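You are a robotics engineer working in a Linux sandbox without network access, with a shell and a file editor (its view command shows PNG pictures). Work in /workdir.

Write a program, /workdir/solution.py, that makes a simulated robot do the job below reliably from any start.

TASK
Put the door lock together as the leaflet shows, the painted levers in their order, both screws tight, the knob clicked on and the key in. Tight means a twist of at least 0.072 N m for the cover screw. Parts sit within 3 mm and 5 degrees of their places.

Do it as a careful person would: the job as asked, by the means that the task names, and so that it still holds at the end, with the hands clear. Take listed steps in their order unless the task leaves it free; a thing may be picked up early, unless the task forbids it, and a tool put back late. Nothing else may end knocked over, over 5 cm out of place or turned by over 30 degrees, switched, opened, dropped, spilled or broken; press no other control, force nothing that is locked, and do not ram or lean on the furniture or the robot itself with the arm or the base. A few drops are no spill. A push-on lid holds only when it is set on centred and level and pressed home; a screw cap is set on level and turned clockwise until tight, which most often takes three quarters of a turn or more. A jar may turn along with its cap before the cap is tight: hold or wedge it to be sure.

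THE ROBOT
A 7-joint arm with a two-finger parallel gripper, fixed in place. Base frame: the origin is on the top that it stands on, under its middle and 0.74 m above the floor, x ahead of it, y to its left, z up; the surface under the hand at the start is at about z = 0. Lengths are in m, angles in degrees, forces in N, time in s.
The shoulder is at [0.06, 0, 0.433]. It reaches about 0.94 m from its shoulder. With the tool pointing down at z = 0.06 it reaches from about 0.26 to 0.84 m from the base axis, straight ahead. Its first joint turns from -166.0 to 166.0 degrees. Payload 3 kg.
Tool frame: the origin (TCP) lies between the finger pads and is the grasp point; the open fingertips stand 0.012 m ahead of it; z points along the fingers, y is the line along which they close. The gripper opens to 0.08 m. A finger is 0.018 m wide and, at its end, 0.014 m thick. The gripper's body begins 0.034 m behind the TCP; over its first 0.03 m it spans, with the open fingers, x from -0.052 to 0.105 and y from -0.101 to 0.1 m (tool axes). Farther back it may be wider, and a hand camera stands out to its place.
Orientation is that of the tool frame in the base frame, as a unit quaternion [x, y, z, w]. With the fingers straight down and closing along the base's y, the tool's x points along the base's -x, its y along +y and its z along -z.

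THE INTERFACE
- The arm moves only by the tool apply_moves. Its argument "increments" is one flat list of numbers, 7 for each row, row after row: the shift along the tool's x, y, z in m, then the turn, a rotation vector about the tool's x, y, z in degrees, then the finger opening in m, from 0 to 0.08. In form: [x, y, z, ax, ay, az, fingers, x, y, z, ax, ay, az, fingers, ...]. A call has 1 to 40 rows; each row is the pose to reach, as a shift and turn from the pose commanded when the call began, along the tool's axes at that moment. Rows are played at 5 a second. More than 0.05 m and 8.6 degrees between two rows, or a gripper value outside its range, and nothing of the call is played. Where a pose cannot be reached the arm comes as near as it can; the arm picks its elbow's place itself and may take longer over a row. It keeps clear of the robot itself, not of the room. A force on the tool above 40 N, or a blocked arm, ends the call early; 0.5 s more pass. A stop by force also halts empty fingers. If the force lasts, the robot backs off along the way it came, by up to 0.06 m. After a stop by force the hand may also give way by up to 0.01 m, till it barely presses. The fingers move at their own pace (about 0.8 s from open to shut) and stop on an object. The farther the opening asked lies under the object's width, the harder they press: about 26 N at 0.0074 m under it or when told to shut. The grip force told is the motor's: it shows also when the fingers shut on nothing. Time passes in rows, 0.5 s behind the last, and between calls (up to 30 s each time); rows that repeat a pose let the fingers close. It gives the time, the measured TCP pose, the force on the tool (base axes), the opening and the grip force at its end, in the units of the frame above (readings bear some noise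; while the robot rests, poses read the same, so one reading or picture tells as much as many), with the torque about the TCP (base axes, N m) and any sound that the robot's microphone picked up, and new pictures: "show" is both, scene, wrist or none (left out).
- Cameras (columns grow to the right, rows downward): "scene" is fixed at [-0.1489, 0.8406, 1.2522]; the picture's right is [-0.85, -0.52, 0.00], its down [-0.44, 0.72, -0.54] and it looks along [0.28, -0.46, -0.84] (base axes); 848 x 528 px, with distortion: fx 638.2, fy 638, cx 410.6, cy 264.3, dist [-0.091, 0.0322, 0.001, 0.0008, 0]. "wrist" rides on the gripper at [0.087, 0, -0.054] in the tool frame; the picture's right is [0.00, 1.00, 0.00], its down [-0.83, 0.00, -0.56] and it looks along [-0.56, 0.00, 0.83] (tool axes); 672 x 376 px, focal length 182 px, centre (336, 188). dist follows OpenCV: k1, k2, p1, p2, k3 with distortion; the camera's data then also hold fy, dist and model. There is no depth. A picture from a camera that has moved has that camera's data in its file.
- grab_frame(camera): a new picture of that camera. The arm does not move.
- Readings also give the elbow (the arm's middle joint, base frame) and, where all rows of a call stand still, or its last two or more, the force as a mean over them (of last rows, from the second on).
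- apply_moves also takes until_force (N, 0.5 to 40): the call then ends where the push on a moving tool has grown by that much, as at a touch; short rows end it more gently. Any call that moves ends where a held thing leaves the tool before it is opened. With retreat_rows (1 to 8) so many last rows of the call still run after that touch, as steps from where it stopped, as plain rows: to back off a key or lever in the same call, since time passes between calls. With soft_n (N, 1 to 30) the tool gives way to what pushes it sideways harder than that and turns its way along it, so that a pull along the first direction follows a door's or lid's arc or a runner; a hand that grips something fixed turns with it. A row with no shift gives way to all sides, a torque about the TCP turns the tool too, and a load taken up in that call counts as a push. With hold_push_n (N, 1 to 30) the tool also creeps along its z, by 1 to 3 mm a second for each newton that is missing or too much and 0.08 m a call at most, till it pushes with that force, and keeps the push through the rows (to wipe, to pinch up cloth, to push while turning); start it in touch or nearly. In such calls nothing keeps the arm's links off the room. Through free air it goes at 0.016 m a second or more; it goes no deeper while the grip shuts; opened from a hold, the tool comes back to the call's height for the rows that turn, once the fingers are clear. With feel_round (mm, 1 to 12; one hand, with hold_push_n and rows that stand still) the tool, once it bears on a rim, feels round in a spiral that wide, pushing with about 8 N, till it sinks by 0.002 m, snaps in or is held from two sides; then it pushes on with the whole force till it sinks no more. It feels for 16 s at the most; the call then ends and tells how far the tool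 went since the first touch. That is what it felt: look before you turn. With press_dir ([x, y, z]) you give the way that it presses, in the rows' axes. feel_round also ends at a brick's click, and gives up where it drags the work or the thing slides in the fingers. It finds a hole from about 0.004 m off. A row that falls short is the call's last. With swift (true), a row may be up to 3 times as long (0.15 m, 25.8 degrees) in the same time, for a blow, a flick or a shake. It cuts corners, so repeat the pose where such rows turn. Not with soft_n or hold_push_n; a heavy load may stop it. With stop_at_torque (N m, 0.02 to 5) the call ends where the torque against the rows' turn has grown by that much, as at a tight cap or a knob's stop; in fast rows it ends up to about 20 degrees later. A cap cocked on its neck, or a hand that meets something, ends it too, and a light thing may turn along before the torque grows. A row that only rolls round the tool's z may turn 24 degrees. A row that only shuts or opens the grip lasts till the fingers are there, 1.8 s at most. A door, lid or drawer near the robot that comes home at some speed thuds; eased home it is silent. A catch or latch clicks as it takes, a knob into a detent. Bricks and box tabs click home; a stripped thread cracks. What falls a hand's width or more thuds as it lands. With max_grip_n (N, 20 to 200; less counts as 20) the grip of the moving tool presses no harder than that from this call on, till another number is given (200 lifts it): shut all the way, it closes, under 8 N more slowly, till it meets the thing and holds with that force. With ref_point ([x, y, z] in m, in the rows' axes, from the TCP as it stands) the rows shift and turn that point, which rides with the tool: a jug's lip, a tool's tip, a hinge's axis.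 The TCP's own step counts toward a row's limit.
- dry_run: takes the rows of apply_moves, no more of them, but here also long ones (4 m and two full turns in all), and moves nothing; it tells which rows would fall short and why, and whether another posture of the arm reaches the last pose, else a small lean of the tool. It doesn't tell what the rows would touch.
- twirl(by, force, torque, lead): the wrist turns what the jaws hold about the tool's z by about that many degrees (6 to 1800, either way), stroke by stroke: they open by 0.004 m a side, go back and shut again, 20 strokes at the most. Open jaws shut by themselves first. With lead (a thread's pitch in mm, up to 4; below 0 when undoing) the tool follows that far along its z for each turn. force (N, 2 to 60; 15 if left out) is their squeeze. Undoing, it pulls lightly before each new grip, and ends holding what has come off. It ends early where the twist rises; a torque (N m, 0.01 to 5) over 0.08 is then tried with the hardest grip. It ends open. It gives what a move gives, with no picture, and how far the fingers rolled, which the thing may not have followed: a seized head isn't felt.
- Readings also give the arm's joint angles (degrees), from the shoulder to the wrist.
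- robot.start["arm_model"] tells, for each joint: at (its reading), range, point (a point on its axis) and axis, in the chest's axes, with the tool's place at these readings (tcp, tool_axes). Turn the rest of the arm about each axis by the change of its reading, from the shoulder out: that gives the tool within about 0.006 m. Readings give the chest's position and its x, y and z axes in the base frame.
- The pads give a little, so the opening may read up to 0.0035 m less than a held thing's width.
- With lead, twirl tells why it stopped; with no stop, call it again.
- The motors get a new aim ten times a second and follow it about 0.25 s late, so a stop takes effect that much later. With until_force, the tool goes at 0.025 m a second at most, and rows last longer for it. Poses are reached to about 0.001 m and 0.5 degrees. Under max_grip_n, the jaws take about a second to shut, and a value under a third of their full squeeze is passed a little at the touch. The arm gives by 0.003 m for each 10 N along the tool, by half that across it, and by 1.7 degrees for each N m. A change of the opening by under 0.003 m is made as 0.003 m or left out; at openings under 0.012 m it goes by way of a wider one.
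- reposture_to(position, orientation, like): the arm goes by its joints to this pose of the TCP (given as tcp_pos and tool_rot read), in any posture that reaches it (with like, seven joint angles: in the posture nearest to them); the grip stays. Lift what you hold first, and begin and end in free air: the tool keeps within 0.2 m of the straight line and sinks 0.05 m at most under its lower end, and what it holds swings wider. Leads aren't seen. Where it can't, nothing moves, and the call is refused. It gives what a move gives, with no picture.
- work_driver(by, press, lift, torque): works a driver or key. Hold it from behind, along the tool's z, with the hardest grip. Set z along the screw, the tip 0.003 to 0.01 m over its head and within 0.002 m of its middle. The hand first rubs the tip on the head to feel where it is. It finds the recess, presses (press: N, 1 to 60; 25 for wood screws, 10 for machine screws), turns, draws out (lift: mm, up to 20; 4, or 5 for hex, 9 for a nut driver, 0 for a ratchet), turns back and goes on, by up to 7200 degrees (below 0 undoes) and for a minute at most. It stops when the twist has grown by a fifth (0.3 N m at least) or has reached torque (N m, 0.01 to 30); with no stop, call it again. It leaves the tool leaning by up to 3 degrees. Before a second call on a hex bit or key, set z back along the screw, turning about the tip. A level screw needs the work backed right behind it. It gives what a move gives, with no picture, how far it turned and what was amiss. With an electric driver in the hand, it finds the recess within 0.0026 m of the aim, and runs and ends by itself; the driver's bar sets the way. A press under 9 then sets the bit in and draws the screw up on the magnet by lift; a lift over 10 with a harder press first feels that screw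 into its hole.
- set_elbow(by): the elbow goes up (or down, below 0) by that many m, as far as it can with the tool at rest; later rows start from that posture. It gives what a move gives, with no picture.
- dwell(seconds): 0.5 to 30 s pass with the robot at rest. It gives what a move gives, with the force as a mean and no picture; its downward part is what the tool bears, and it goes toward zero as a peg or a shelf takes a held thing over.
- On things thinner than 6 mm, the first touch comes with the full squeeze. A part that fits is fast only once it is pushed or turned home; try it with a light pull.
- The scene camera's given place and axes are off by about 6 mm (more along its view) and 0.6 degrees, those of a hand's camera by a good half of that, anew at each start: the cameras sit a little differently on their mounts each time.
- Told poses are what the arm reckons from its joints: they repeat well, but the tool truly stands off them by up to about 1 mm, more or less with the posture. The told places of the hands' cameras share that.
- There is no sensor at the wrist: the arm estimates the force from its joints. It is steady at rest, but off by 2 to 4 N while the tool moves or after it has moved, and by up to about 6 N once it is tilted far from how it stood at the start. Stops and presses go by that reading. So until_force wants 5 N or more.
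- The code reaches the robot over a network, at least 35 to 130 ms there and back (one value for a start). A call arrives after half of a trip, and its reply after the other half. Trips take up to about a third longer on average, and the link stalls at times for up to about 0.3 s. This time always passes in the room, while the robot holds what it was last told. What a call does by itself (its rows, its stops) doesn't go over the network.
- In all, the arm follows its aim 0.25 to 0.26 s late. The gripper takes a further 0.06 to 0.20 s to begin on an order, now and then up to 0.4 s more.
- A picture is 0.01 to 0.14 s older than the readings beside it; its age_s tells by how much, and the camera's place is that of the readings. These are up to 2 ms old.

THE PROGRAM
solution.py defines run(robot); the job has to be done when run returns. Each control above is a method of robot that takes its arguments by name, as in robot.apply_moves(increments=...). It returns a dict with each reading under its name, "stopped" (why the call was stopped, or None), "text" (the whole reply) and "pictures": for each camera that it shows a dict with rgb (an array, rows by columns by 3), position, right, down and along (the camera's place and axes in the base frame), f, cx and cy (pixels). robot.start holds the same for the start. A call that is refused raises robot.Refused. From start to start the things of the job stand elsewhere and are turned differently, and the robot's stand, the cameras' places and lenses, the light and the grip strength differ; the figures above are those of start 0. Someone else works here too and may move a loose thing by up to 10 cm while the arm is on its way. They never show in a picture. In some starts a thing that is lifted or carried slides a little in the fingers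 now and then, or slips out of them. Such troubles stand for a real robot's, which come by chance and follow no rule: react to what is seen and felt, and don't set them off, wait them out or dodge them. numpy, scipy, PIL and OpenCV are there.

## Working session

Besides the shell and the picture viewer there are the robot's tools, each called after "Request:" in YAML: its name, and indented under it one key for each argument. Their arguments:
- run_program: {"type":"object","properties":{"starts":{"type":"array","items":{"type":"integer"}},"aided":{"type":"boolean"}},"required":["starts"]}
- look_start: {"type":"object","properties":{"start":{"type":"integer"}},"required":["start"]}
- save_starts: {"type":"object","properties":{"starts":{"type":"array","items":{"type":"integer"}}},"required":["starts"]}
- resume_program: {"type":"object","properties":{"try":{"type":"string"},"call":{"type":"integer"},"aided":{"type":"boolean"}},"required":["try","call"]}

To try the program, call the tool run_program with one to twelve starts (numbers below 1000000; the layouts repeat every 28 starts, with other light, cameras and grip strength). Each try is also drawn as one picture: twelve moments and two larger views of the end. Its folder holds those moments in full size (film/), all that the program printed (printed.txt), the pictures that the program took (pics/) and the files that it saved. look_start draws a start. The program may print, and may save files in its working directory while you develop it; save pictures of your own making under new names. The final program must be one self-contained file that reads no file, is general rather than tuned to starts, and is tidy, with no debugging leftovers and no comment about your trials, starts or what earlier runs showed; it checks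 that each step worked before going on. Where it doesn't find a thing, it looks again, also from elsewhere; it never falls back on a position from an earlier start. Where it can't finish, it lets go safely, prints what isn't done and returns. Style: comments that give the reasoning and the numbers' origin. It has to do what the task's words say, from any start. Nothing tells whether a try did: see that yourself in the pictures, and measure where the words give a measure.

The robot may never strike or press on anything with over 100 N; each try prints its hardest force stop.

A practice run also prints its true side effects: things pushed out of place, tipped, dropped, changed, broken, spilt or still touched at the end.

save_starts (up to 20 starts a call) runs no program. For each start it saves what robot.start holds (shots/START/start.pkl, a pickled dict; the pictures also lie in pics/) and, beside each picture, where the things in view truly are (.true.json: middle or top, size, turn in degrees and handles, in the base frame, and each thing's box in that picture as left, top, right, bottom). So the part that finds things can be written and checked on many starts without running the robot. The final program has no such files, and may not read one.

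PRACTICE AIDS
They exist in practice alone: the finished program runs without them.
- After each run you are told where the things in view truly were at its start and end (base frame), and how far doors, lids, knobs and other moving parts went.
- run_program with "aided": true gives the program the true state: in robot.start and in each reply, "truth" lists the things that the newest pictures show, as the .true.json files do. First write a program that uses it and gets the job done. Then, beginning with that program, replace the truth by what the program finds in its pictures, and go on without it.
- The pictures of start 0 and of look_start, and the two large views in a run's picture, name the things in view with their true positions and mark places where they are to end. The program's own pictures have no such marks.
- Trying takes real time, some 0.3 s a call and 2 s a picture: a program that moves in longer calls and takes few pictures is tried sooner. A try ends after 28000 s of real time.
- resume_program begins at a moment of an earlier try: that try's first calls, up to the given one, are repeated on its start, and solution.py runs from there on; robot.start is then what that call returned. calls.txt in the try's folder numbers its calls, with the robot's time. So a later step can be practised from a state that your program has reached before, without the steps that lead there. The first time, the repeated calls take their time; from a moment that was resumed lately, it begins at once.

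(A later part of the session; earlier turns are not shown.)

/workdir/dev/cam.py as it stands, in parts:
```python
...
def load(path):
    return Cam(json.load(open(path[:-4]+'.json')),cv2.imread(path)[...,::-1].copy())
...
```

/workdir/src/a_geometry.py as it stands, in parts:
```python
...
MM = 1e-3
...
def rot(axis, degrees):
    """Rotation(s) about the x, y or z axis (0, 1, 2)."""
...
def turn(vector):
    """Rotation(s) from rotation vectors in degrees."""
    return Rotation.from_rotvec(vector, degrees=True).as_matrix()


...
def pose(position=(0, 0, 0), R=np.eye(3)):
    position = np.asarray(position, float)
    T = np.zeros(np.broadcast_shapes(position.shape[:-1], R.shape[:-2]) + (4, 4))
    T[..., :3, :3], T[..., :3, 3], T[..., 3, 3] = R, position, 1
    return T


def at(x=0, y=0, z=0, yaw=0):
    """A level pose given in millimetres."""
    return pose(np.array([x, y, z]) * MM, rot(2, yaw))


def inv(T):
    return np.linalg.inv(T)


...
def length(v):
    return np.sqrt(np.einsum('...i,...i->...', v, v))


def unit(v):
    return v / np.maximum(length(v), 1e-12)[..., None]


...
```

Request:
run_program:
  starts: [14,19,16,23,0]
  aided: true

```text
start 14: the program ran to its end; ended at 405 s after 278 calls; force stops 0; side effects: none; picture: runs/007_start14/film.png
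truly, at the start (base frame, m): deadbolt middle [0.283, 0.394, 0.012], turned -88.0 degrees; red-painted lock lever middle [0.299, 0.256, 0.016], turned -48.0 degrees; blue-painted lock lever middle [0.182, 0.151, 0.016], turned -48.0 degrees; yellow-painted lock lever middle [0.335, 0.29, 0.016], turned -48.0 degrees; green-painted lock lever middle [0.26, 0.221, 0.016], turned -48.0 degrees; orange-painted lock lever middle [0.22, 0.185, 0.016], turned -48.0 degrees; latch bolt middle [0.297, -0.112, 0.009], turned 178.0 degrees; lock cover middle [0.564, -0.357, 0.007], turned -67.0 degrees; bolt keep middle [0.721, -0.495, 0.012], turned 64.0 degrees; follower middle [0.357, -0.19, 0.011], turned -154.0 degrees; latch spring middle [0.612, 0.048, 0.007], turned 55.0 degrees; snib middle [0.628, -0.003, 0.01], turned -52.0 degrees; square spindle middle [0.714, -0.264, 0.033], turned -69.0 degrees; door key middle [0.734, -0.304, 0.042], turned -69.0 degrees; knob rose middle [0.489, 0.149, 0.01], turned 119.0 degrees; oval door knob middle [0.157, -0.186, 0.024], turned -49.0 degrees
truly, at the end (base frame, m): deadbolt middle [0.283, 0.394, 0.012], turned -88.0 degrees; red-painted lock lever middle [0.299, 0.256, 0.016], turned -48.0 degrees; blue-painted lock lever middle [0.182, 0.151, 0.016], turned -48.0 degrees; yellow-painted lock lever middle [0.335, 0.29, 0.016], turned -48.0 degrees; green-painted lock lever middle [0.26, 0.221, 0.016], turned -48.0 degrees; orange-painted lock lever middle [0.22, 0.185, 0.016], turned -48.0 degrees; latch bolt middle [0.297, -0.112, 0.009], turned 178.0 degrees; lock cover middle [0.564, -0.357, 0.007], turned -67.0 degrees; bolt keep middle [0.721, -0.495, 0.012], turned 64.0 degrees; follower middle [0.357,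 -0.19, 0.011], turned -154.0 degrees; latch spring middle [0.612, 0.048, 0.007], turned 55.0 degrees; snib middle [0.628, -0.003, 0.01], turned -52.0 degrees; square spindle middle [0.714, -0.264, 0.033], turned -69.0 degrees; door key middle [0.734, -0.304, 0.042], turned -69.0 degrees; knob rose middle [0.489, 0.149, 0.01], turned 119.0 degrees; oval door knob middle [0.157, -0.186, 0.024], turned -49.0 degrees
truly, parts that move: way bar (green end pushed in: it drives in; red: o slides from -5 (shut) to 5 (open) mm: 5 at the start, 5 to 5 on the way, 5 at the end; electric cross screwdriver shaft turns from 0 (shut) to 360 (open) degrees: 0 at the start, 0 to 0 on the way, 0 at the end
dev [  -7.   11.    0.  135.   83.  -10. -130.] [ -10.1   10.5    3.3  137.3   73.9  -10.6 -121.7] None
bolt keep 0 64.0 no view
bolt keep 0 244.0 no view
bolt keep 35 64.0 no view
bolt keep 35 124.0 no view
bolt keep 35 184.0 no view
bolt keep 35 244.0 no view
bolt keep 55 94.0 no view
bolt keep 55 184.0 no view
door key 0 -69.0 no view
door key 0 21.0 no view
door key 0 111.0 no view
door key 55 231.0 no view
knob 0 45.00335874913094 no view
knob 0 135.00335874913094 no view
knob 0 225.00335874913094 no view
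knob 35 45.00335874913094 no view
knob 35 225.00335874913094 no view
knob 35 285.00335874913094 no view
knob 35 345.00335874913094 no view
knob 55 255.00335874913094 no view
knob 55 345.00335874913094 no view
driver 0 45.00335874913094 no view
driver 35 105.00335874913094 no view
driver 35 165.00335874913094 no view
driver 35 225.00335874913094 no view
driver 35 285.00335874913094 no view
driver 55 75.00335874913094 no view
driver 55 165.00335874913094 no view
driver 55 255.00335874913094 no view
75

start 19: the program ran to its end; ended at 204 s after 136 calls; force stops 0; side effects: none; picture: runs/007_start19/film.png
truly, at the start (base frame, m): deadbolt middle [0.098, 0.381, 0.01], turned 27.0 degrees; red-painted lock lever middle [0.365, 0.567, 0.016], turned -89.0 degrees; blue-painted lock lever middle [0.208, 0.563, 0.016], turned -89.0 degrees; yellow-painted lock lever middle [0.415, 0.568, 0.016], turned -89.0 degrees; green-painted lock lever middle [0.312, 0.566, 0.016], turned -89.0 degrees; orange-painted lock lever middle [0.26, 0.565, 0.016], turned -89.0 degrees; latch bolt middle [0.196, 0.54, 0.026], turned -85.0 degrees; lock cover middle [0.253, -0.074, 0.007], turned -77.0 degrees; bolt keep middle [0.237, -0.28, 0.012], turned -7.0 degrees; follower middle [0.451, 0.315, 0.011], turned 10.0 degrees; latch spring middle [0.503, 0.572, 0.007], turned -130.0 degrees; snib middle [0.459, 0.051, 0.01], turned -26.0 degrees; square spindle middle [0.377, -0.056, 0.033], turned -94.0 degrees; door key middle [0.378, -0.102, 0.042], turned -94.0 degrees; knob rose middle [0.472, 0.485, 0.005], turned -81.0 degrees; cover screw middle [0.469, 0.14, 0.008], turned -90.0 degrees
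truly, at the end (base frame, m): deadbolt middle [0.098, 0.381, 0.01], turned 27.0 degrees; red-painted lock lever middle [0.365, 0.567, 0.016], turned -89.0 degrees; blue-painted lock lever middle [0.208, 0.563, 0.016], turned -89.0 degrees; yellow-painted lock lever middle [0.415, 0.568, 0.016], turned -89.0 degrees; green-painted lock lever middle [0.312, 0.566, 0.016], turned -89.0 degrees; orange-painted lock lever middle [0.26, 0.565, 0.016], turned -89.0 degrees; latch bolt middle [0.196, 0.54, 0.026], turned -85.0 degrees; lock cover middle [0.253, -0.074, 0.007], turned -77.0 degrees; bolt keep middle [0.237, -0.28, 0.012], turned -7.0 degrees; square spindle middle [0.377, -0.056, 0.033], turned -94.0 degrees; oval door knob middle [0.352, 0.304, 0.024], turned 65.0 degrees; ribbed board middle [0.315, 0.494, 0.008], turned -89.0 degrees
dev [  88.   34.    6.  150.   35.   -5. -149.] [  86.8   33.9    5.   151.2   24.4   -4.9 -140.3] None
dev [  60.    8.   -5.   59.  -76.   30. -203.] [  53.1    7.7    3.5   59.4  -78.3   30.7 -202.6] None
dev [  73.   16.   -5.   52.   31.   52. -148.] [  66.8   15.8    4.2   52.    26.5   51.  -146.7] None
39

start 16: the program ran to its end; ended at 138 s after 88 calls; force stops 1, the hardest at 40 N; side effects: none; picture: runs/007_start16/film.png
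truly, at the start (base frame, m): deadbolt middle [0.405, 0.521, 0.027], turned 177.0 degrees; red-painted lock lever middle [0.371, 0.542, 0.016], turned -90.0 degrees; blue-painted lock lever middle [0.214, 0.542, 0.016], turned -90.0 degrees; yellow-painted lock lever middle [0.422, 0.542, 0.016], turned -90.0 degrees; green-painted lock lever middle [0.319, 0.542, 0.016], turned -90.0 degrees; orange-painted lock lever middle [0.266, 0.542, 0.016], turned -90.0 degrees; latch bolt middle [0.176, 0.497, 0.012], turned 114.0 degrees; lock cover middle [0.218, -0.065, 0.007], turned -103.0 degrees; bolt keep middle [0.362, -0.286, 0.012], turned 19.0 degrees; follower middle [0.437, 0.041, 0.011], turned 16.0 degrees; latch spring middle [0.41, 0.301, 0.007], turned -6.0 degrees; snib middle [0.116, 0.283, 0.01], turned -149.0 degrees; square spindle middle [0.378, -0.084, 0.033], turned -84.0 degrees; door key middle [0.386, -0.128, 0.042], turned -84.0 degrees; knob rose middle [0.268, 0.657, 0.005], turned -147.0 degrees; cover screw middle [0.321, -0.116, 0.008], turned -33.0 degrees
truly, at the end (base frame, m): blue-painted lock lever middle [0.214, 0.542, 0.016], turned -90.0 degrees; green-painted lock lever middle [0.319, 0.542, 0.016], turned -90.0 degrees; orange-painted lock lever middle [0.266, 0.542, 0.016], turned -90.0 degrees; latch bolt middle [0.176, 0.497, 0.012], turned 114.0 degrees; lock cover middle [0.218, -0.065, 0.007], turned -103.0 degrees; bolt keep middle [0.362, -0.286, 0.012], turned 19.0 degrees; follower middle [0.437, 0.041, 0.011], turned 16.0 degrees; snib middle [0.116, 0.283, 0.01], turned -149.0 degrees; square spindle middle [0.378, -0.084, 0.033], turned -84.0 degrees; door key middle [0.386, -0.128, 0.042], turned -84.0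 degrees; knob rose middle [0.268, 0.657, 0.005], turned -147.0 degrees; oval door knob middle [0.168, 0.39, 0.014], turned -52.0 degrees; ribbed board middle [0.32, 0.47, 0.008], turned -90.0 degrees; bottle fuse middle [0.4, 1.052, 0.03], turned -90.0 degrees
snib 0 -149.0 no view
snib 0 -59.0 no view
dev [ 53.  37.  12. 150.   5.   6.  27.] [ 48.9  29.8  10.3 149.4   3.9  12.1  27.2] the force on the tool passed its limit at 40 N (the readings are from after the stop); the commanded pose is now the measured one
refused [ 39.6  26.9  25.2 159.8  -2.7  10.7 -82.8] [  38.   25.   31.  165.   -2.   10. -141.] [0.09  0.267 0.09 ] 0.015288043051958085 it found no way there; nothing moved
refused [  62.6    2.5    6.4  138.2  -81.4   19.2 -178.8] [  67.   21.    4.  158.  -80.   22. -181.] [0.143 0.268 0.09 ] 0.015122552618384362 it found no way there; nothing moved
dev [  29.   40.   30.  142. -157.   -5.   59.] [  27.4   40.    29.   143.7 -149.6   -4.4   49.4] None
dev [  68.    4.   11.  110. -154.  -10.   25.] [  62.8    4.3   14.8  111.3 -146.3   -9.3   16. ] None
snib 55 61.0 no view
21

start 23: the program ran to its end; ended at 223 s after 155 calls; force stops 0; side effects: none; picture: runs/007_start23/film.png
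truly, at the start (base frame, m): deadbolt middle [0.399, 0.265, 0.019], turned -137.0 degrees; red-painted lock lever middle [0.349, 0.177, 0.016], turned -105.0 degrees; blue-painted lock lever middle [0.198, 0.218, 0.016], turned -105.0 degrees; yellow-painted lock lever middle [0.398, 0.164, 0.016], turned -105.0 degrees; green-painted lock lever middle [0.299, 0.191, 0.016], turned -105.0 degrees; orange-painted lock lever middle [0.247, 0.205, 0.016], turned -105.0 degrees; latch bolt middle [0.335, 0.104, 0.025], turned 85.0 degrees; lock cover middle [0.155, -0.445, 0.007], turned -90.0 degrees; bolt keep middle [0.264, -0.641, 0.012], turned -92.0 degrees; follower middle [0.489, 0.119, 0.011], turned -42.0 degrees; latch spring middle [0.163, -0.186, 0.007], turned -161.0 degrees; snib middle [0.457, -0.095, 0.01], turned -4.0 degrees; square spindle middle [0.39, -0.46, 0.033], turned -89.0 degrees; door key middle [0.395, -0.505, 0.042], turned -89.0 degrees; knob rose middle [0.204, -0.095, 0.005], turned 167.0 degrees; cover screw middle [0.339, -0.527, 0.008], turned 139.0 degrees
truly, at the end (base frame, m): deadbolt middle [0.399, 0.265, 0.019], turned -137.0 degrees; red-painted lock lever middle [0.349, 0.177, 0.016], turned -105.0 degrees; blue-painted lock lever middle [0.198, 0.218, 0.016], turned -105.0 degrees; yellow-painted lock lever middle [0.398, 0.164, 0.016], turned -105.0 degrees; green-painted lock lever middle [0.299, 0.191, 0.016], turned -105.0 degrees; orange-painted lock lever middle [0.247, 0.205, 0.016], turned -105.0 degrees; latch bolt middle [0.335, 0.104, 0.025], turned 85.0 degrees; lock cover middle [0.155, -0.445, 0.007], turned -90.0 degrees; bolt keep middle [0.264, -0.641, 0.012], turned -92.0 degrees; latch spring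 middle [0.163, -0.186, 0.007], turned -161.0 degrees; knob rose middle [0.204, -0.095, 0.005], turned 167.0 degrees; cover screw middle [0.285, -0.685, 0.008], turned -25.0 degrees; oval door knob middle [0.396, -0.088, 0.024], turned -169.0 degrees; way bar (green end pushed in: it drives in; red: o middle [0.476, -0.578, 0.109], slid to 0.005 (shut -0.005, open 0.005); electric cross screwdriver shaft middle [0.48, -0.578, 0.055], turned to -11.7 degrees (shut 0.0, open 360.0); electric cross screwdriver middle [0.482, -0.578, 0.159], turned -86.0 degrees
truly, parts that move: way bar (green end pushed in: it drives in; red: o slides from -5 (shut) to 5 (open) mm: 5 at the start, 5 to 5 on the way, 5 at the end; electric cross screwdriver shaft turns from 0 (shut) to 360 (open) degrees: -11.7 at the start, -11.7 to -11.7 on the way, -11.7 at the end
dev [-79.   5.  20.  68. -26.  44. -20.] [-70.7   5.3  11.1  68.2 -24.3  43.3 -20.5] None
door key 0 -89.0 no view
door key 0 1.0 no view
door key 0 91.0 no view
door key 35 -89.0 no view
door key 35 -29.0 no view
door key 35 31.0 no view
door key 35 91.0 no view
door key 35 151.0 no view
door key 35 211.0 no view
door key 55 -59.0 no view
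door key 55 121.0 no view
door key 55 211.0 no view
dev [-52.  76. -22.  59.  26.  50. -69.] [-53.   72.6 -19.9  61.7  23.1  48.9 -67.2] the arm was blocked (forearm on something outside); the commanded pose is now the measured one
40

start 0: the program ran to its end; ended at 266 s after 184 calls; force stops 0; side effects: none; picture: runs/007_start0/film.png
truly, at the start (base frame, m): deadbolt middle [0.194, 0.565, 0.013], turned -89.0 degrees; red-painted lock lever middle [0.386, 0.518, 0.016], turned -88.0 degrees; blue-painted lock lever middle [0.229, 0.513, 0.016], turned -88.0 degrees; yellow-painted lock lever middle [0.436, 0.519, 0.016], turned -88.0 degrees; green-painted lock lever middle [0.333, 0.516, 0.016], turned -88.0 degrees; orange-painted lock lever middle [0.28, 0.514, 0.016], turned -88.0 degrees; latch bolt middle [0.299, 0.423, 0.015], turned 4.0 degrees; lock cover middle [0.207, -0.058, 0.007], turned -92.0 degrees; bolt keep middle [0.261, -0.216, 0.012], turned -63.0 degrees; follower middle [0.455, 0.104, 0.011], turned -54.0 degrees; latch spring middle [0.273, 0.652, 0.007], turned 92.0 degrees; snib middle [0.44, 0.154, 0.01], turned 84.0 degrees; square spindle middle [0.386, -0.099, 0.033], turned -102.0 degrees; door key middle [0.38, -0.144, 0.042], turned -102.0 degrees; knob rose middle [0.526, 0.519, 0.005], turned -154.0 degrees; cover screw middle [0.461, 0.208, 0.008], turned 157.0 degrees
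truly, at the end (base frame, m): deadbolt middle [0.194, 0.565, 0.013], turned -89.0 degrees; red-painted lock lever middle [0.386, 0.518, 0.016], turned -88.0 degrees; blue-painted lock lever middle [0.229, 0.513, 0.016], turned -88.0 degrees; yellow-painted lock lever middle [0.436, 0.519, 0.016], turned -88.0 degrees; green-painted lock lever middle [0.333, 0.516, 0.016], turned -88.0 degrees; orange-painted lock lever middle [0.28, 0.514, 0.016], turned -88.0 degrees; latch bolt middle [0.299, 0.423, 0.015], turned 4.0 degrees; lock cover middle [0.207, -0.058, 0.007], turned -92.0 degrees; bolt keep middle [0.261, -0.216, 0.012], turned -63.0 degrees; follower middle [0.455, 0.104, 0.011], turned -54.0 degrees; latch spring middle [0.249, 0.702, 0.007], turned 92.0 degrees; snib middle [0.44, 0.154, 0.01], turned 84.0 degrees; square spindle middle [0.386, -0.099, 0.033], turned -102.0 degrees; door key middle [0.38, -0.144, 0.042], turned -102.0 degrees; knob rose middle [0.526, 0.519, 0.005], turned -154.0 degrees; cover screw middle [0.461, 0.208, 0.008], turned 157.0 degrees
52
```

```bash
cd /workdir; ls -l --time-style=full-iso runs/*/log.pkl runs/*/solution.py
```

```text
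-rw-r--r-- 1 agent agent     1957 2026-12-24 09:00:22.051756260 +0000 runs/004_start0/solution.py
-rw-r--r-- 1 agent agent     5330 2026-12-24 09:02:51.365572498 +0000 runs/005_start0/solution.py
-rw-r--r-- 1 agent agent 12632006 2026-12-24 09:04:59.563004659 +0000 runs/006_start18/log.pkl
-rw-r--r-- 1 agent agent     5109 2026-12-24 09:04:28.665482602 +0000 runs/006_start18/solution.py
-rw-r--r-- 1 agent agent 39731203 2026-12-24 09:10:10.191017761 +0000 runs/007_start0/log.pkl
-rw-r--r-- 1 agent agent    15450 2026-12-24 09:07:24.648032514 +0000 runs/007_start0/solution.py
-rw-r--r-- 1 agent agent 57304309 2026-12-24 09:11:25.719020946 +0000 runs/007_start14/log.pkl
-rw-r--r-- 1 agent agent    15450 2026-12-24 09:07:26.141340172 +0000 runs/007_start14/solution.py
-rw-r--r-- 1 agent agent 16046927 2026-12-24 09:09:01.163014849 +0000 runs/007_start16/log.pkl
-rw-r--r-- 1 agent agent    15450 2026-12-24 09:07:27.758566959 +0000 runs/007_start16/solution.py
-rw-r--r-- 1 agent agent 29798395 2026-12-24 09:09:41.031016531 +0000 runs/007_start19/log.pkl
-rw-r--r-- 1 agent agent    15450 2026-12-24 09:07:26.849751439 +0000 runs/007_start19/solution.py
-rw-r--r-- 1 agent agent 30563054 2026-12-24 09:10:01.251017384 +0000 runs/007_start23/log.pkl
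-rw-r--r-- 1 agent agent    15450 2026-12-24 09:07:44.092637232 +0000 runs/007_start23/solution.py
```

```bash
cd /workdir/dev; cat > sheet.py <<'EOF'
import cv2,numpy as np
def sheet(ims,n,path='/workdir/v/a.png',rgb=True):
    h=max(i.shape[0] for i in ims); w=max(i.shape[1] for i in ims)
    ims=[cv2.copyMakeBorder(i if i.ndim==3 else cv2.cvtColor(i,cv2.COLOR_GRAY2RGB),0,h-i.shape[0],0,w-i.shape[1],cv2.BORDER_CONSTANT) for i in ims]
    ims+= [np.zeros_like(ims[0])]*(-len(ims)%n)
    im=np.vstack([np.hstack(ims[i:i+n]) for i in range(0,len(ims),n)])
    cv2.imwrite(path,im[...,::-1] if rgb else im)
EOF
python3 -c "
from cam import *; from sheet import *
out=[]
for s,names in ((14,['latch bolt','follower','lock cover','door key','knob','driver']),(19,['deadbolt','green-painted lock lever']),(16,['snib','knob rose']),(23,['bolt keep','screw']),(0,['latch spring','case'])):
    L=pickle.load(open(f'../runs/007_start{s}/log.pkl','rb'))
    for n in names:
        l=[x for x in L if x[0]==n]; print(s,n,[(x[1],round(x[2])) for x in l])
        out.append(l[len(l)//2][4]['rgb'][:330])
sheet(out,3)
"
```

```text
14 latch bolt [(0, 178), (0, 268), (0, 358), (35, 178), (35, 238), (35, 298), (35, 358), (35, 418), (35, 478), (55, 208), (55, 298), (55, 388), (55, 478)]
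14 follower [(0, -154), (0, -64), (0, 26), (35, -154), (35, -94), (35, -34), (35, 26), (35, 86), (35, 146), (55, -124), (55, -34), (55, 56), (55, 146)]
14 lock cover [(0, -67), (0, 23), (0, 113), (35, -67), (35, -7), (35, 53), (35, 113), (35, 173), (35, 233), (55, -37), (55, 53), (55, 143), (55, 233)]
14 door key [(35, -69), (35, -9), (35, 51), (35, 111), (35, 171), (35, 231), (55, -39), (55, 51), (55, 141)]
14 knob [(35, 105), (35, 165), (55, 75), (55, 165)]
14 driver [(0, 135), (0, 225), (35, 45), (35, 345), (55, 345)]
19 deadbolt [(0, 27), (0, 117), (0, 207), (35, 27), (35, 87), (35, 147), (35, 207), (35, 267), (35, 327), (55, 57), (55, 147), (55, 237), (55, 327)]
19 green-painted lock lever [(0, -89), (0, 1), (0, 91), (35, -89), (35, -29), (35, 31), (35, 91), (35, 151), (35, 211), (55, -59), (55, 31), (55, 121), (55, 211)]
16 snib [(0, 31), (35, -89), (35, 31), (35, 91), (35, 151), (55, -119), (55, -29), (55, 151)]
16 knob rose [(0, -147), (0, -57), (0, 33), (35, -147), (35, -87), (35, -27), (35, 33), (35, 93), (35, 153), (55, -117), (55, -27), (55, 63), (55, 153)]
23 bolt keep [(0, -92), (0, -2), (0, 88), (35, -92), (35, -32), (35, 28), (35, 88), (35, 148), (35, 208), (55, -62), (55, 28), (55, 118), (55, 208)]
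23 screw [(0, -6), (0, 84), (0, 174), (35, -6), (35, 54), (35, 114), (35, 174), (35, 234), (35, 294), (55, 24), (55, 114), (55, 204), (55, 294)]
0 latch spring [(0, 92), (0, 182), (0, 272), (35, 92), (35, 152), (35, 212), (35, 272), (35, 332), (35, 392), (55, 122), (55, 212), (55, 302), (55, 392)]
0 case [(0, -2), (0, 88), (0, 178), (35, -2), (35, 58), (35, 118), (35, 178), (35, 238), (35, 298), (55, 28), (55, 118), (55, 208), (55, 298)]
```

View /workdir/v/a.png

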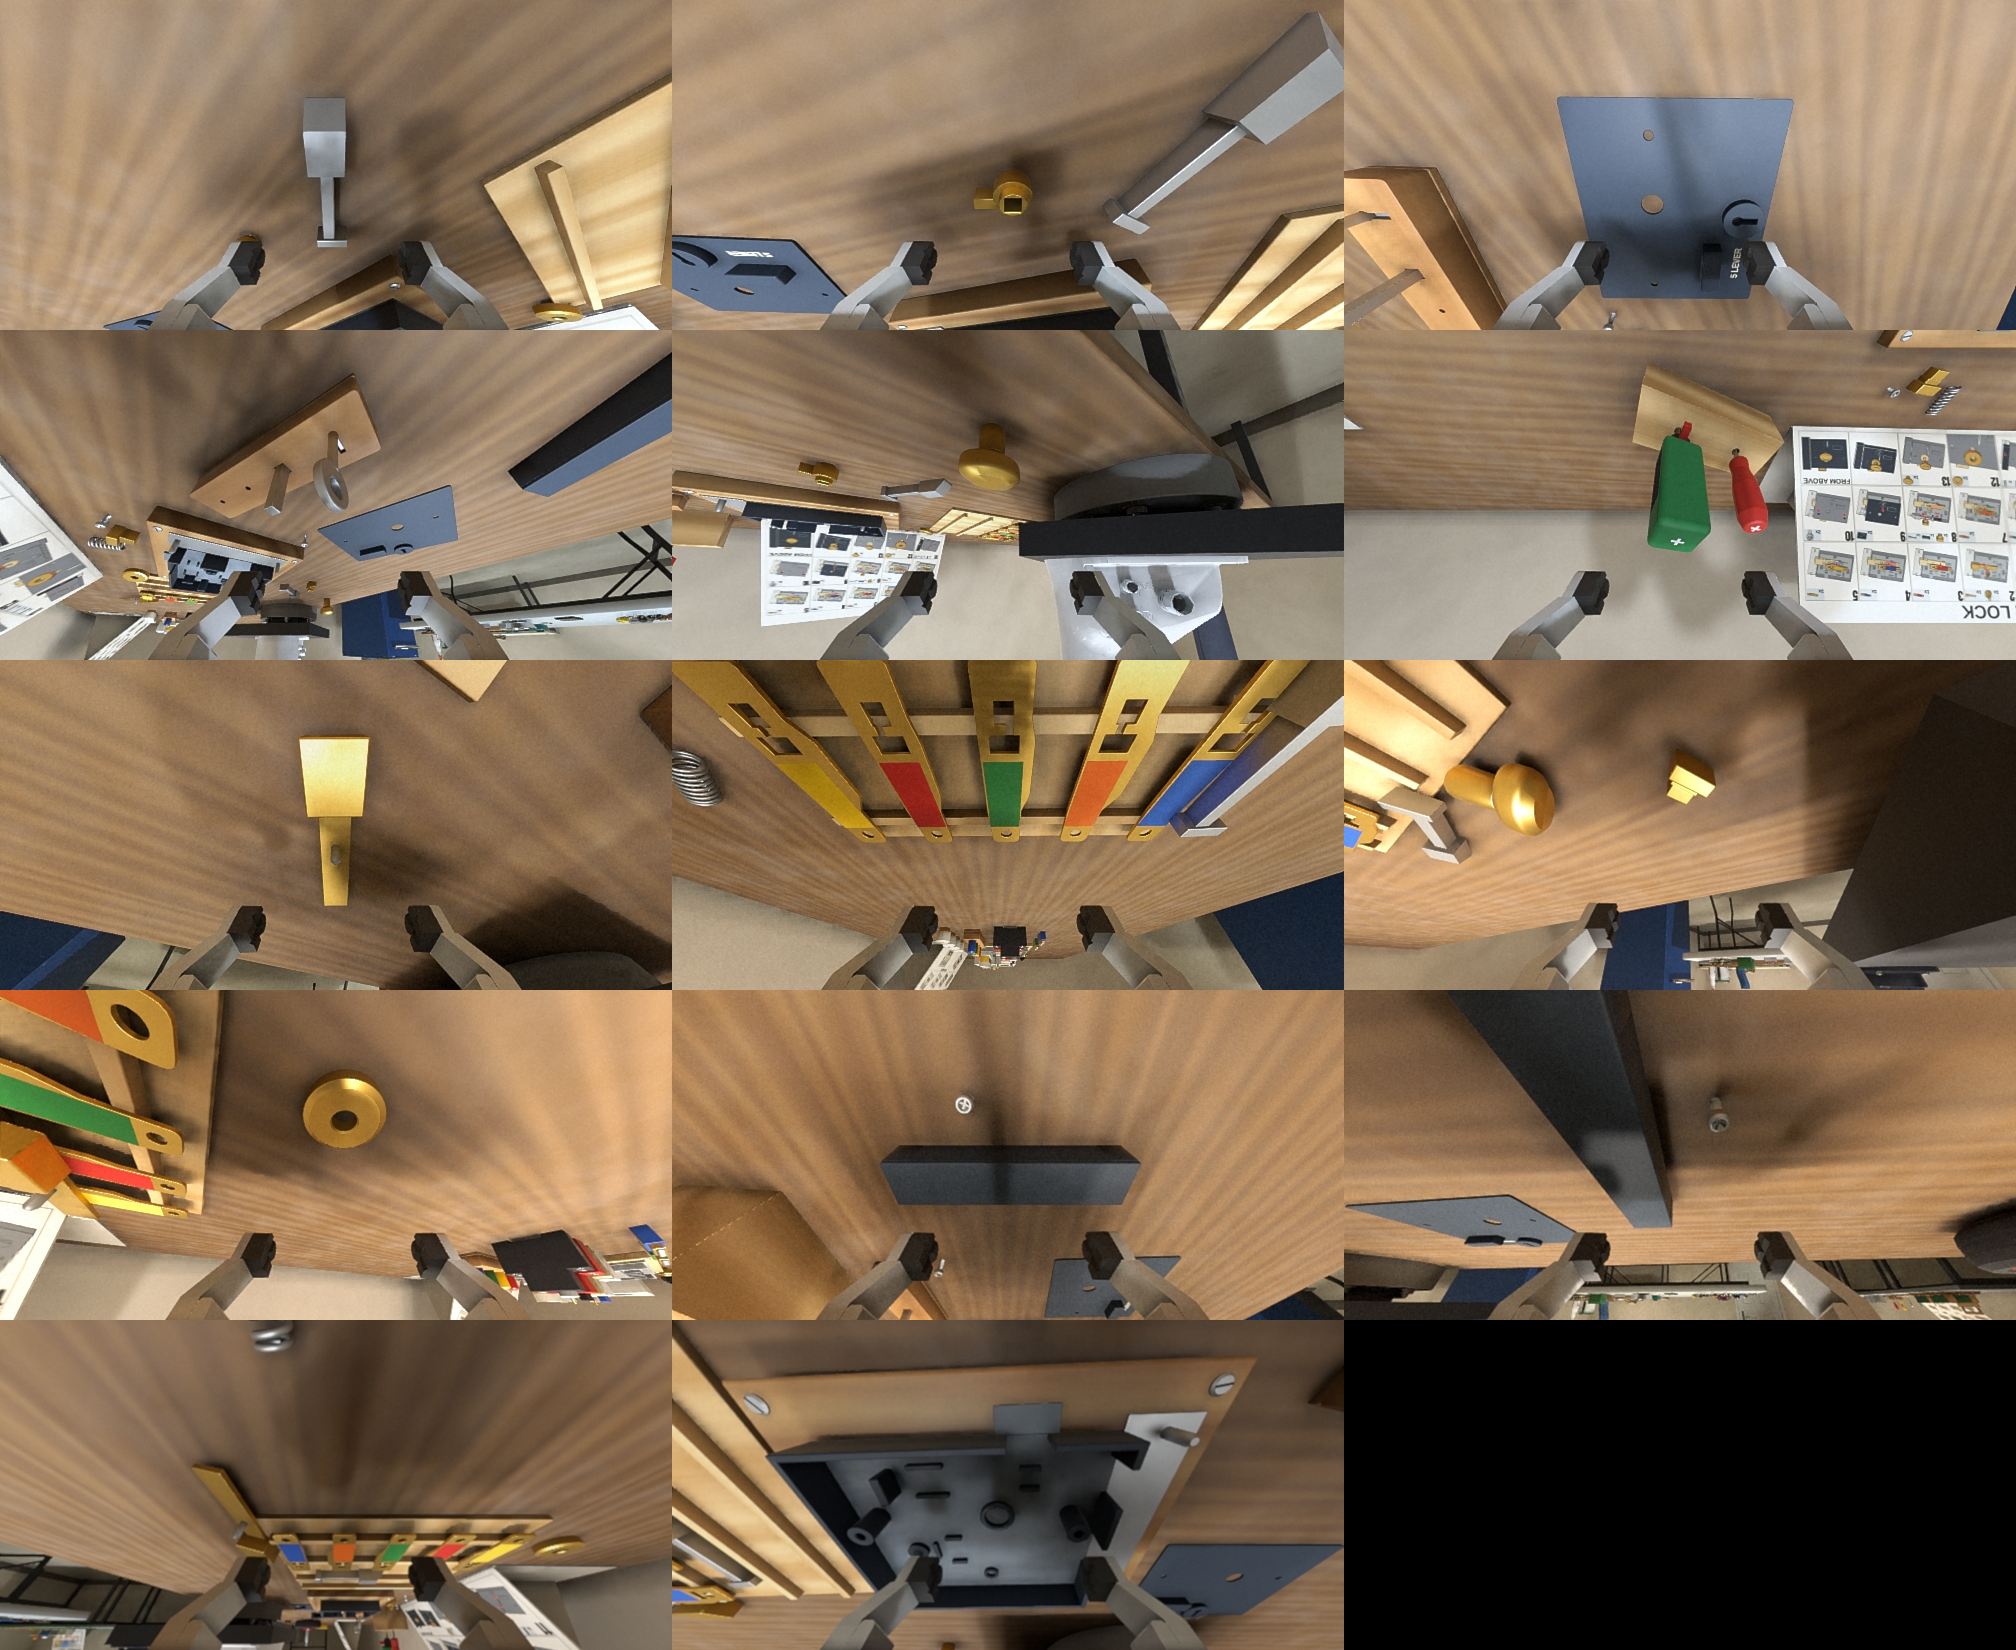

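```bash
cd /workdir/dev; cat > calib0.py <<'EOF'
import sys; sys.path.insert(0,'../src')
from a_geometry import *
import pickle
from scipy.optimize import least_squares
np.set_printoptions(precision=3,suppress=True,linewidth=150)
def camT(p): return pose(p['position'],Rotation.from_matrix(np.array([p['right'],p['down'],p['along']]).T).as_matrix())
res={}
for s in (14,19,16,23,0):
    L=pickle.load(open(f'../runs/007_start{s}/log.pkl','rb'))
    M=np.array([inv(pose(x[3]['tcp_pos'],Rotation.from_quat(x[3]['tool_rot']).as_matrix()))@camT(x[4]) for x in L])
    print(s,'mount',M[:,:3,3].mean(0)*1000,M[:,:3,3].std(0)*1000,M[:,:3,2].mean(0)*10)
    sift=cv2.SIFT_create(1500,contrastThreshold=0.02); mask=np.zeros((376,672),np.uint8); mask[:325]=255; mask[230:,130:540]=0
    F=[sift.detectAndCompute(cv2.cvtColor(x[4]['rgb'],cv2.COLOR_RGB2GRAY),mask) for x in L]
    T=np.array([camT(x[4]) for x in L]); bf=cv2.BFMatcher(); I=[];J=[];A=[];B=[]
    for i in range(len(L)):
        for j in range(i):
            if length(T[i,:3,3]-T[j,:3,3])>0.3 or F[i][1] is None or F[j][1] is None or len(F[j][1])<3: continue
            for m,n in bf.knnMatch(F[i][1],F[j][1],k=2):
                if m.distance<0.7*n.distance: I.append(i);J.append(j);A.append(F[i][0][m.queryIdx].pt);B.append(F[j][0][m.trainIdx].pt)
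    I,J,A,B=map(np.array,(I,J,A,B)); A-=.25; B-=.25
    def r(x,sel):
        D=pose(x[:3]*MM,turn(x[3:6])); TT=T@D
        def ray(k,uv):
            n=(uv-[336+x[8],188+x[9]])/(181.7+x[6]); n=n*(1+x[7]*.01*(n*n).sum(1))[:,None]
            return unit(np.einsum('nij,nj->ni',TT[k,:3,:3],np.c_[n,np.ones(len(n))]))
        a=ray(I[sel],A[sel]); b=ray(J[sel],B[sel]); t=unit(TT[I[sel],:3,3]-TT[J[sel],:3,3])
        return 182*(np.cross(a,b)*t).sum(1)/np.sqrt(length(np.cross(a,t))**2+length(np.cross(b,t))**2)
    x=np.zeros(10); al=np.ones(len(I),bool)
    for th in (8,3,1.5):
        sel=np.abs(r(x,al))<th
        x[:6]=least_squares(lambda y:r(np.r_[y,x[6:]],sel),x[:6],loss='cauchy',f_scale=th/4).x
    print(len(I),sel.sum(),x[:6],np.median(np.abs(r(x,sel)))); res[s]=x[:6].copy()
    o=least_squares(r,x,args=(sel,),loss='cauchy',f_scale=.4); print('   ',o.x,np.median(np.abs(o.fun)),np.sqrt(np.diag(np.linalg.inv(o.jac.T@o.jac)))*.4)
pickle.dump(res,open('calib0.pkl','wb'))
EOF
python3 calib0.py
```

```text
14 mount [ 86.688   0.029 -52.95 ] [0.485 0.434 0.286] [-5.621 -0.002  8.271]
15785 1219 [ 2.647 -0.792 -3.242 -0.231  0.137  0.038] 0.30106780001783007
    [ 2.279 -0.727 -2.708 -0.169  0.09   0.045 -1.059 -0.144 -0.839 -0.02 ] 0.2981189804222128 [0.092 0.153 0.215 0.055 0.03  0.018 0.263 0.049 0.193 0.251]
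19 mount [ 86.662   0.133 -52.824] [0.469 0.439 0.247] [-5.621 -0.002  8.271]
6684 1089 [ 0.023 -0.714  1.065  0.322  0.285  0.034] 0.2950366651677728
    [ 0.02  -0.827  1.243  0.581  0.182  0.036 -0.244  0.135 -0.428 -1.254] 0.28911009811460164 [0.003 0.158 0.251 0.12  0.057 0.04  0.304 0.091 0.211 0.505]
16 mount [ 86.805  -0.023 -53.059] [0.414 0.428 0.423] [-5.622  0.007  8.27 ]
1068 118 [-0.105  0.213 -0.251  0.842 -0.518  0.085] 0.5216931854513898
    [-0.124  0.772 -1.121  1.483 -0.667  0.183  0.754 -0.134 -0.558 -2.445] 0.43718229496997724 [0.018 0.342 0.55  0.282 0.119 0.082 0.725 0.163 0.74  1.235]
23 mount [ 86.635   0.046 -52.775] [0.539 0.527 0.294] [-5.623  0.004  8.269]
5535 782 [-1.302  1.639  4.066 -0.315  0.217  0.277] 0.2504505577351861
    [-1.409  1.777  3.924 -0.175  0.093  0.285  0.119 -0.125 -0.711 -0.305] 0.2246433912064619 [0.062 0.18  0.29  0.082 0.041 0.025 0.374 0.085 0.188 0.342]
0 mount [ 86.665   0.027 -53.028] [0.341 0.325 0.173] [-5.625 -0.004  8.268]
10045 994 [-0.952  2.846 -0.256 -0.174 -0.286 -0.024] 0.3038003304592798
    [-0.87   2.515 -0.327 -0.129 -0.18  -0.048  0.526  0.018  0.645 -0.511] 0.29505342419890956 [0.025 0.109 0.076 0.084 0.032 0.021 0.258 0.058 0.153 0.345]
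```

```bash
cd /workdir/dev; cat > meas.py <<'EOF'
import sys; sys.path.insert(0,'../src')
from a_geometry import *
from sheet import *
import pickle, functools
np.set_printoptions(precision=2,suppress=True,linewidth=150)
CAL=pickle.load(open('calib0.pkl','rb'))
def camT(p): return pose(p['position'],Rotation.from_matrix(np.array([p['right'],p['down'],p['along']]).T).as_matrix())
@functools.lru_cache(None)
def log(s): return pickle.load(open(f'../runs/007_start{s}/log.pkl','rb'))
def data(s,name):
    x=CAL[s]; D=pose(x[:3]*MM,turn(x[3:6]))
    return [(camT(l[4])@D,l[4]['rgb']) for l in log(s) if l[0]==name]
def tru(s,name,k=0):
    for l in log(s)[k:]:
        for t in l[5]:
            if t['name']==name: return pose([*t['centre'][:2],0],rot(2,t['yaw']))
def proj(T,P):
    q=(P-T[:3,3])@T[:3,:3]; return (q[...,:2]/q[...,2:]*181.7+[335.5,187.5]).astype(np.float32)
def ortho(V,F,xr,yr,z,sc,axes=(0,1,2),tick=10,gamma=.7):
    a,b=np.meshgrid(np.arange(xr[0],xr[1],1/sc),np.arange(yr[1],yr[0],-1/sc))
    P=F[:3,3]+(a[...,None]*F[:3,axes[0]]+b[...,None]*F[:3,axes[1]]+z*F[:3,axes[2]])*MM
    ims=[]
    for T,rgb in V:
        uv=proj(T,P); im=cv2.remap(rgb,uv[...,0],uv[...,1],cv2.INTER_CUBIC).astype(np.float32)
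        if len(V)>1: im[(uv[...,1]<0)|(uv[...,1]>236)|(uv[...,0]<0)|(uv[...,0]>671)]=np.nan
        ims.append(im)
    im=np.nan_to_num(np.nanmean(ims,0)); im=((im/im.max())**gamma*255).astype(np.uint8)
    for x in range(int(np.ceil(xr[0]/tick))*tick,xr[1],tick):
        cv2.putText(im,str(x),(int((x-xr[0])*sc)-8,im.shape[0]-3),0,.38,(0,255,255))
        for y in range(int(np.ceil(yr[0]/tick))*tick,yr[1],tick):
            cv2.circle(im,(int((x-xr[0])*sc),int((yr[1]-y)*sc)),1,(255,0,0),-1); cv2.putText(im,str(y),(0,int((yr[1]-y)*sc)+4),0,.38,(0,255,255))
    return im
EOF
python3 -W ignore -c "
from meas import *
V=data(0,'case'); F=at(325,156,0,-90.5)
sheet([ortho(V[:9],F,(-125,125),(-100,100),z,4) for z in (12,15,20,34)],2)
"
```

```text
(no output)
```

View /workdir/v/a.png

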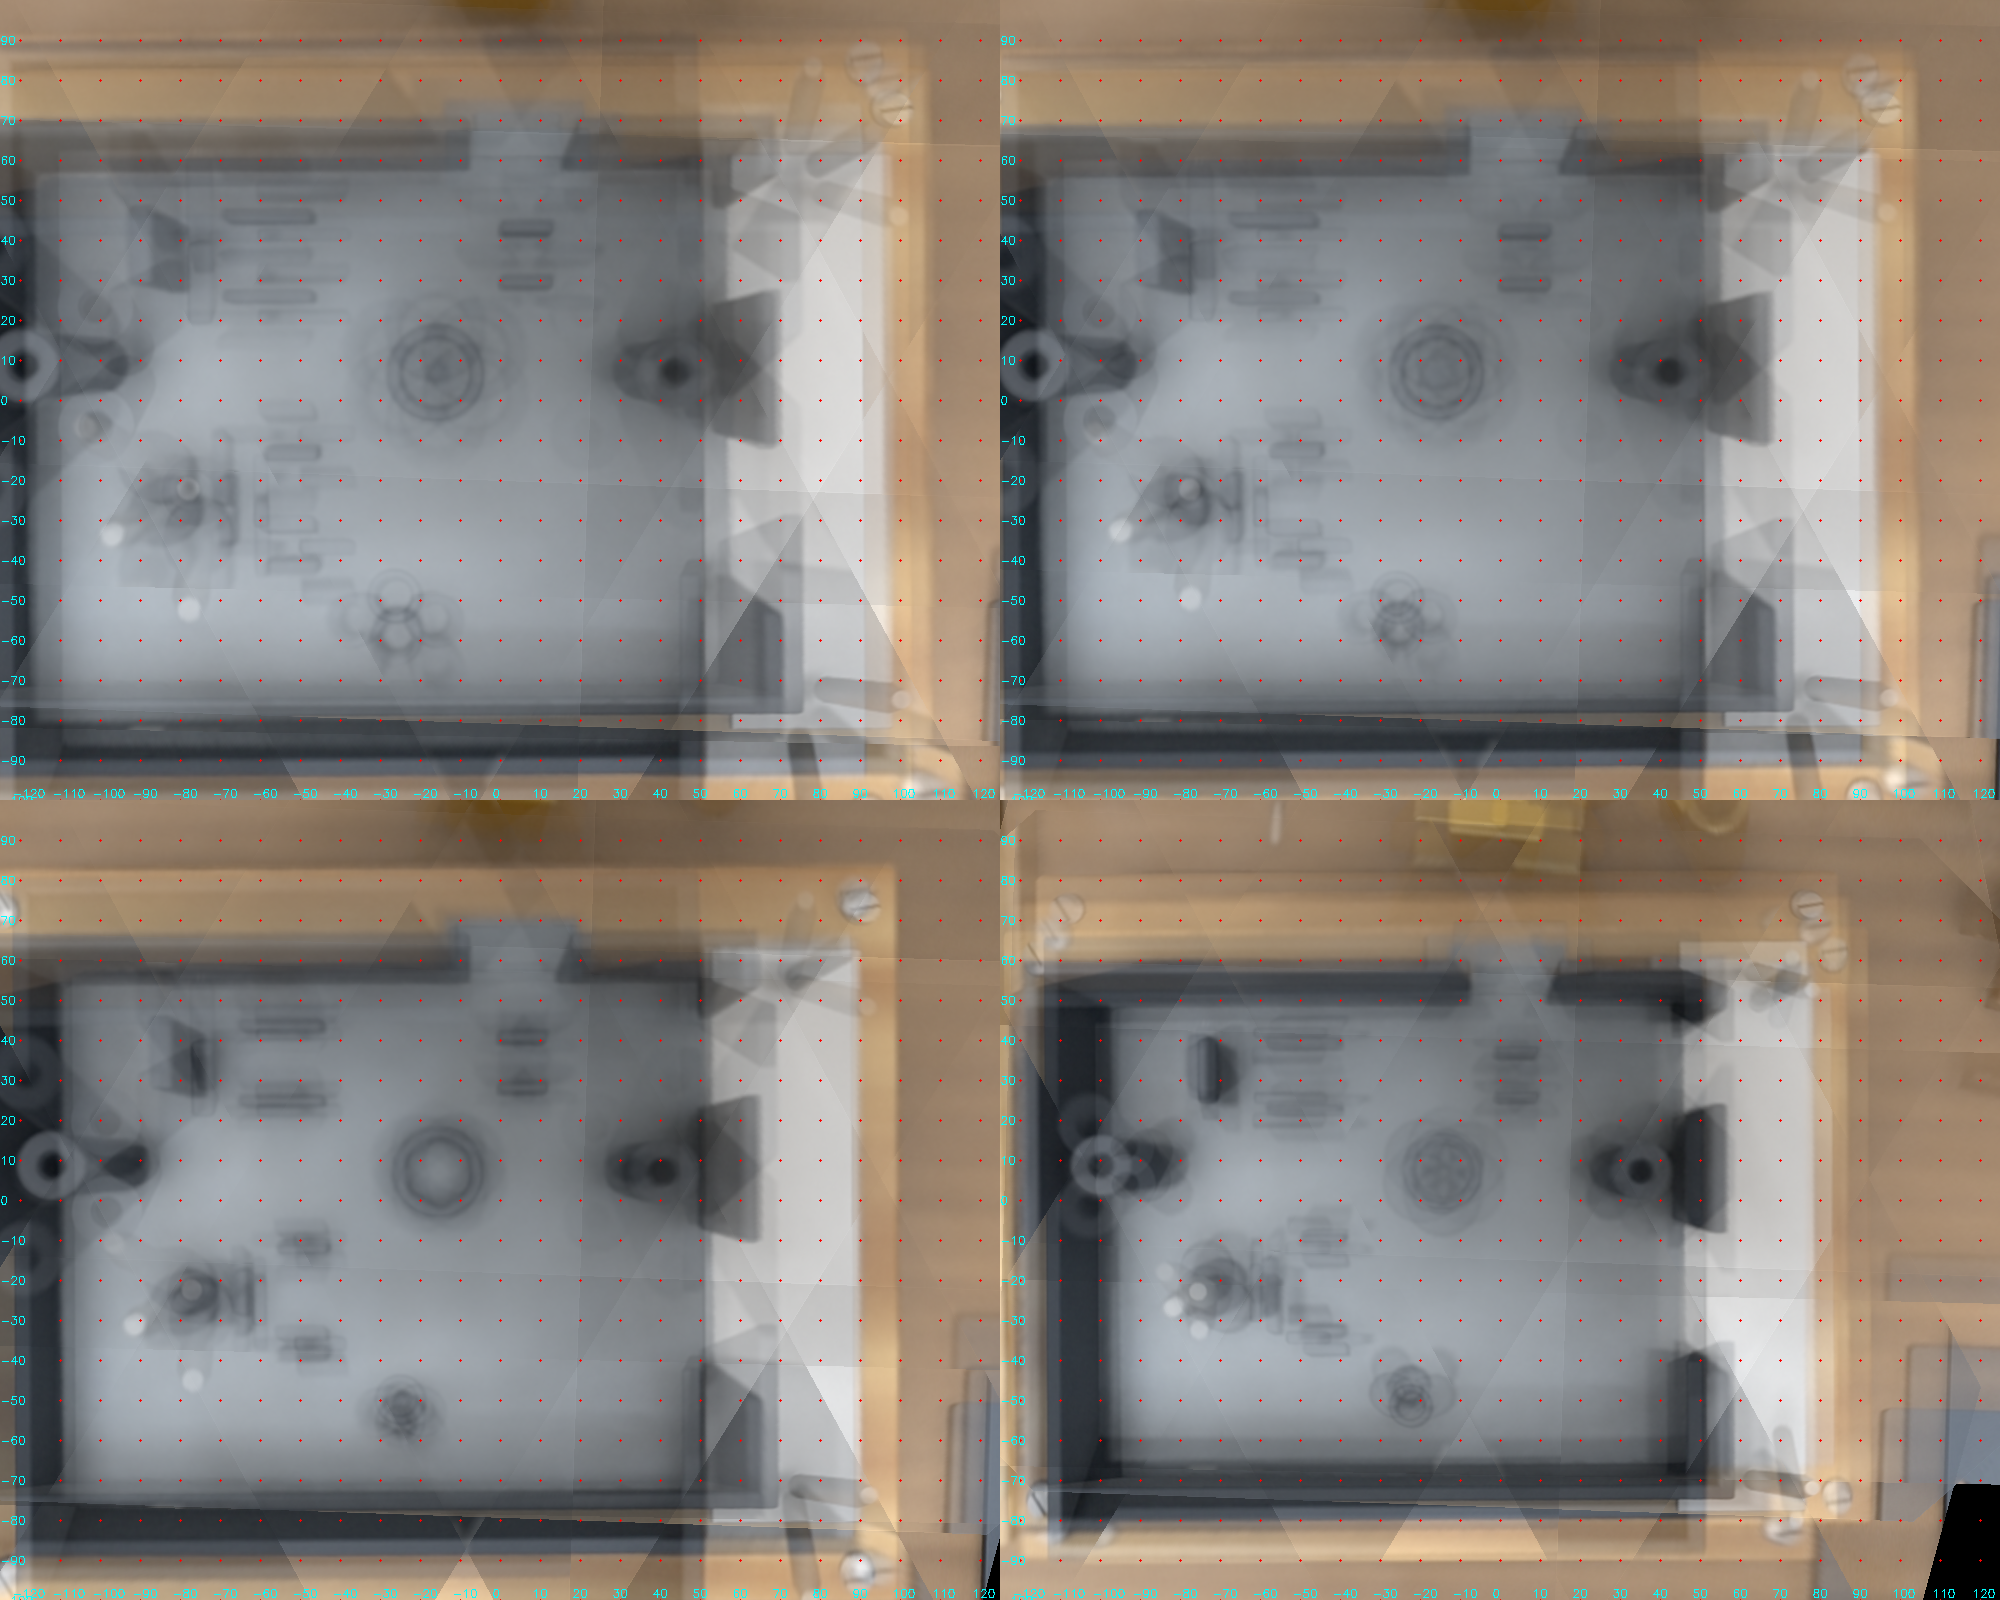

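```bash
cd /workdir/dev; python3 -W ignore -c "
from meas import *
o=[]
V=data(19,'deadbolt'); F=tru(19,'deadbolt')
o+=[ortho(V[1:2],F,(-70,70),(-22,22),6,7,tick=5),ortho(V[10:11],F,(-70,70),(-12,32),0,7,(0,2,1),tick=5)]
V=data(14,'latch bolt'); F=tru(14,'latch bolt')
o+=[ortho(V[1:2],F,(-70,70),(-22,22),17,7,tick=5),ortho(V[10:11],F,(-70,70),(-12,32),12,7,(0,2,1),tick=5)]
for s,n in ((19,'red'),(19,'green'),(0,'orange')):
    n+='-painted lock lever'; V=data(s,n); F=tru(s,n)
    o+=[ortho(V[:3],F,(-70,70),(-22,22),17.5,7,tick=5)]
o+=[ortho(data(19,'red-painted lock lever')[:3],tru(19,'yellow-painted lock lever'),(-70,70),(-22,22),17.5,7,tick=5)]
o+=[ortho(data(0,'orange-painted lock lever')[:3],tru(0,'blue-painted lock lever'),(-70,70),(-22,22),17.5,7,tick=5)]
V=data(0,'latch spring'); F=tru(0,'latch spring',20)
o+=[ortho(V[0:1],F,(-70,70),(-22,22),7,7,tick=5)]
sheet(o,2)
"
```

```text
(no output)
```

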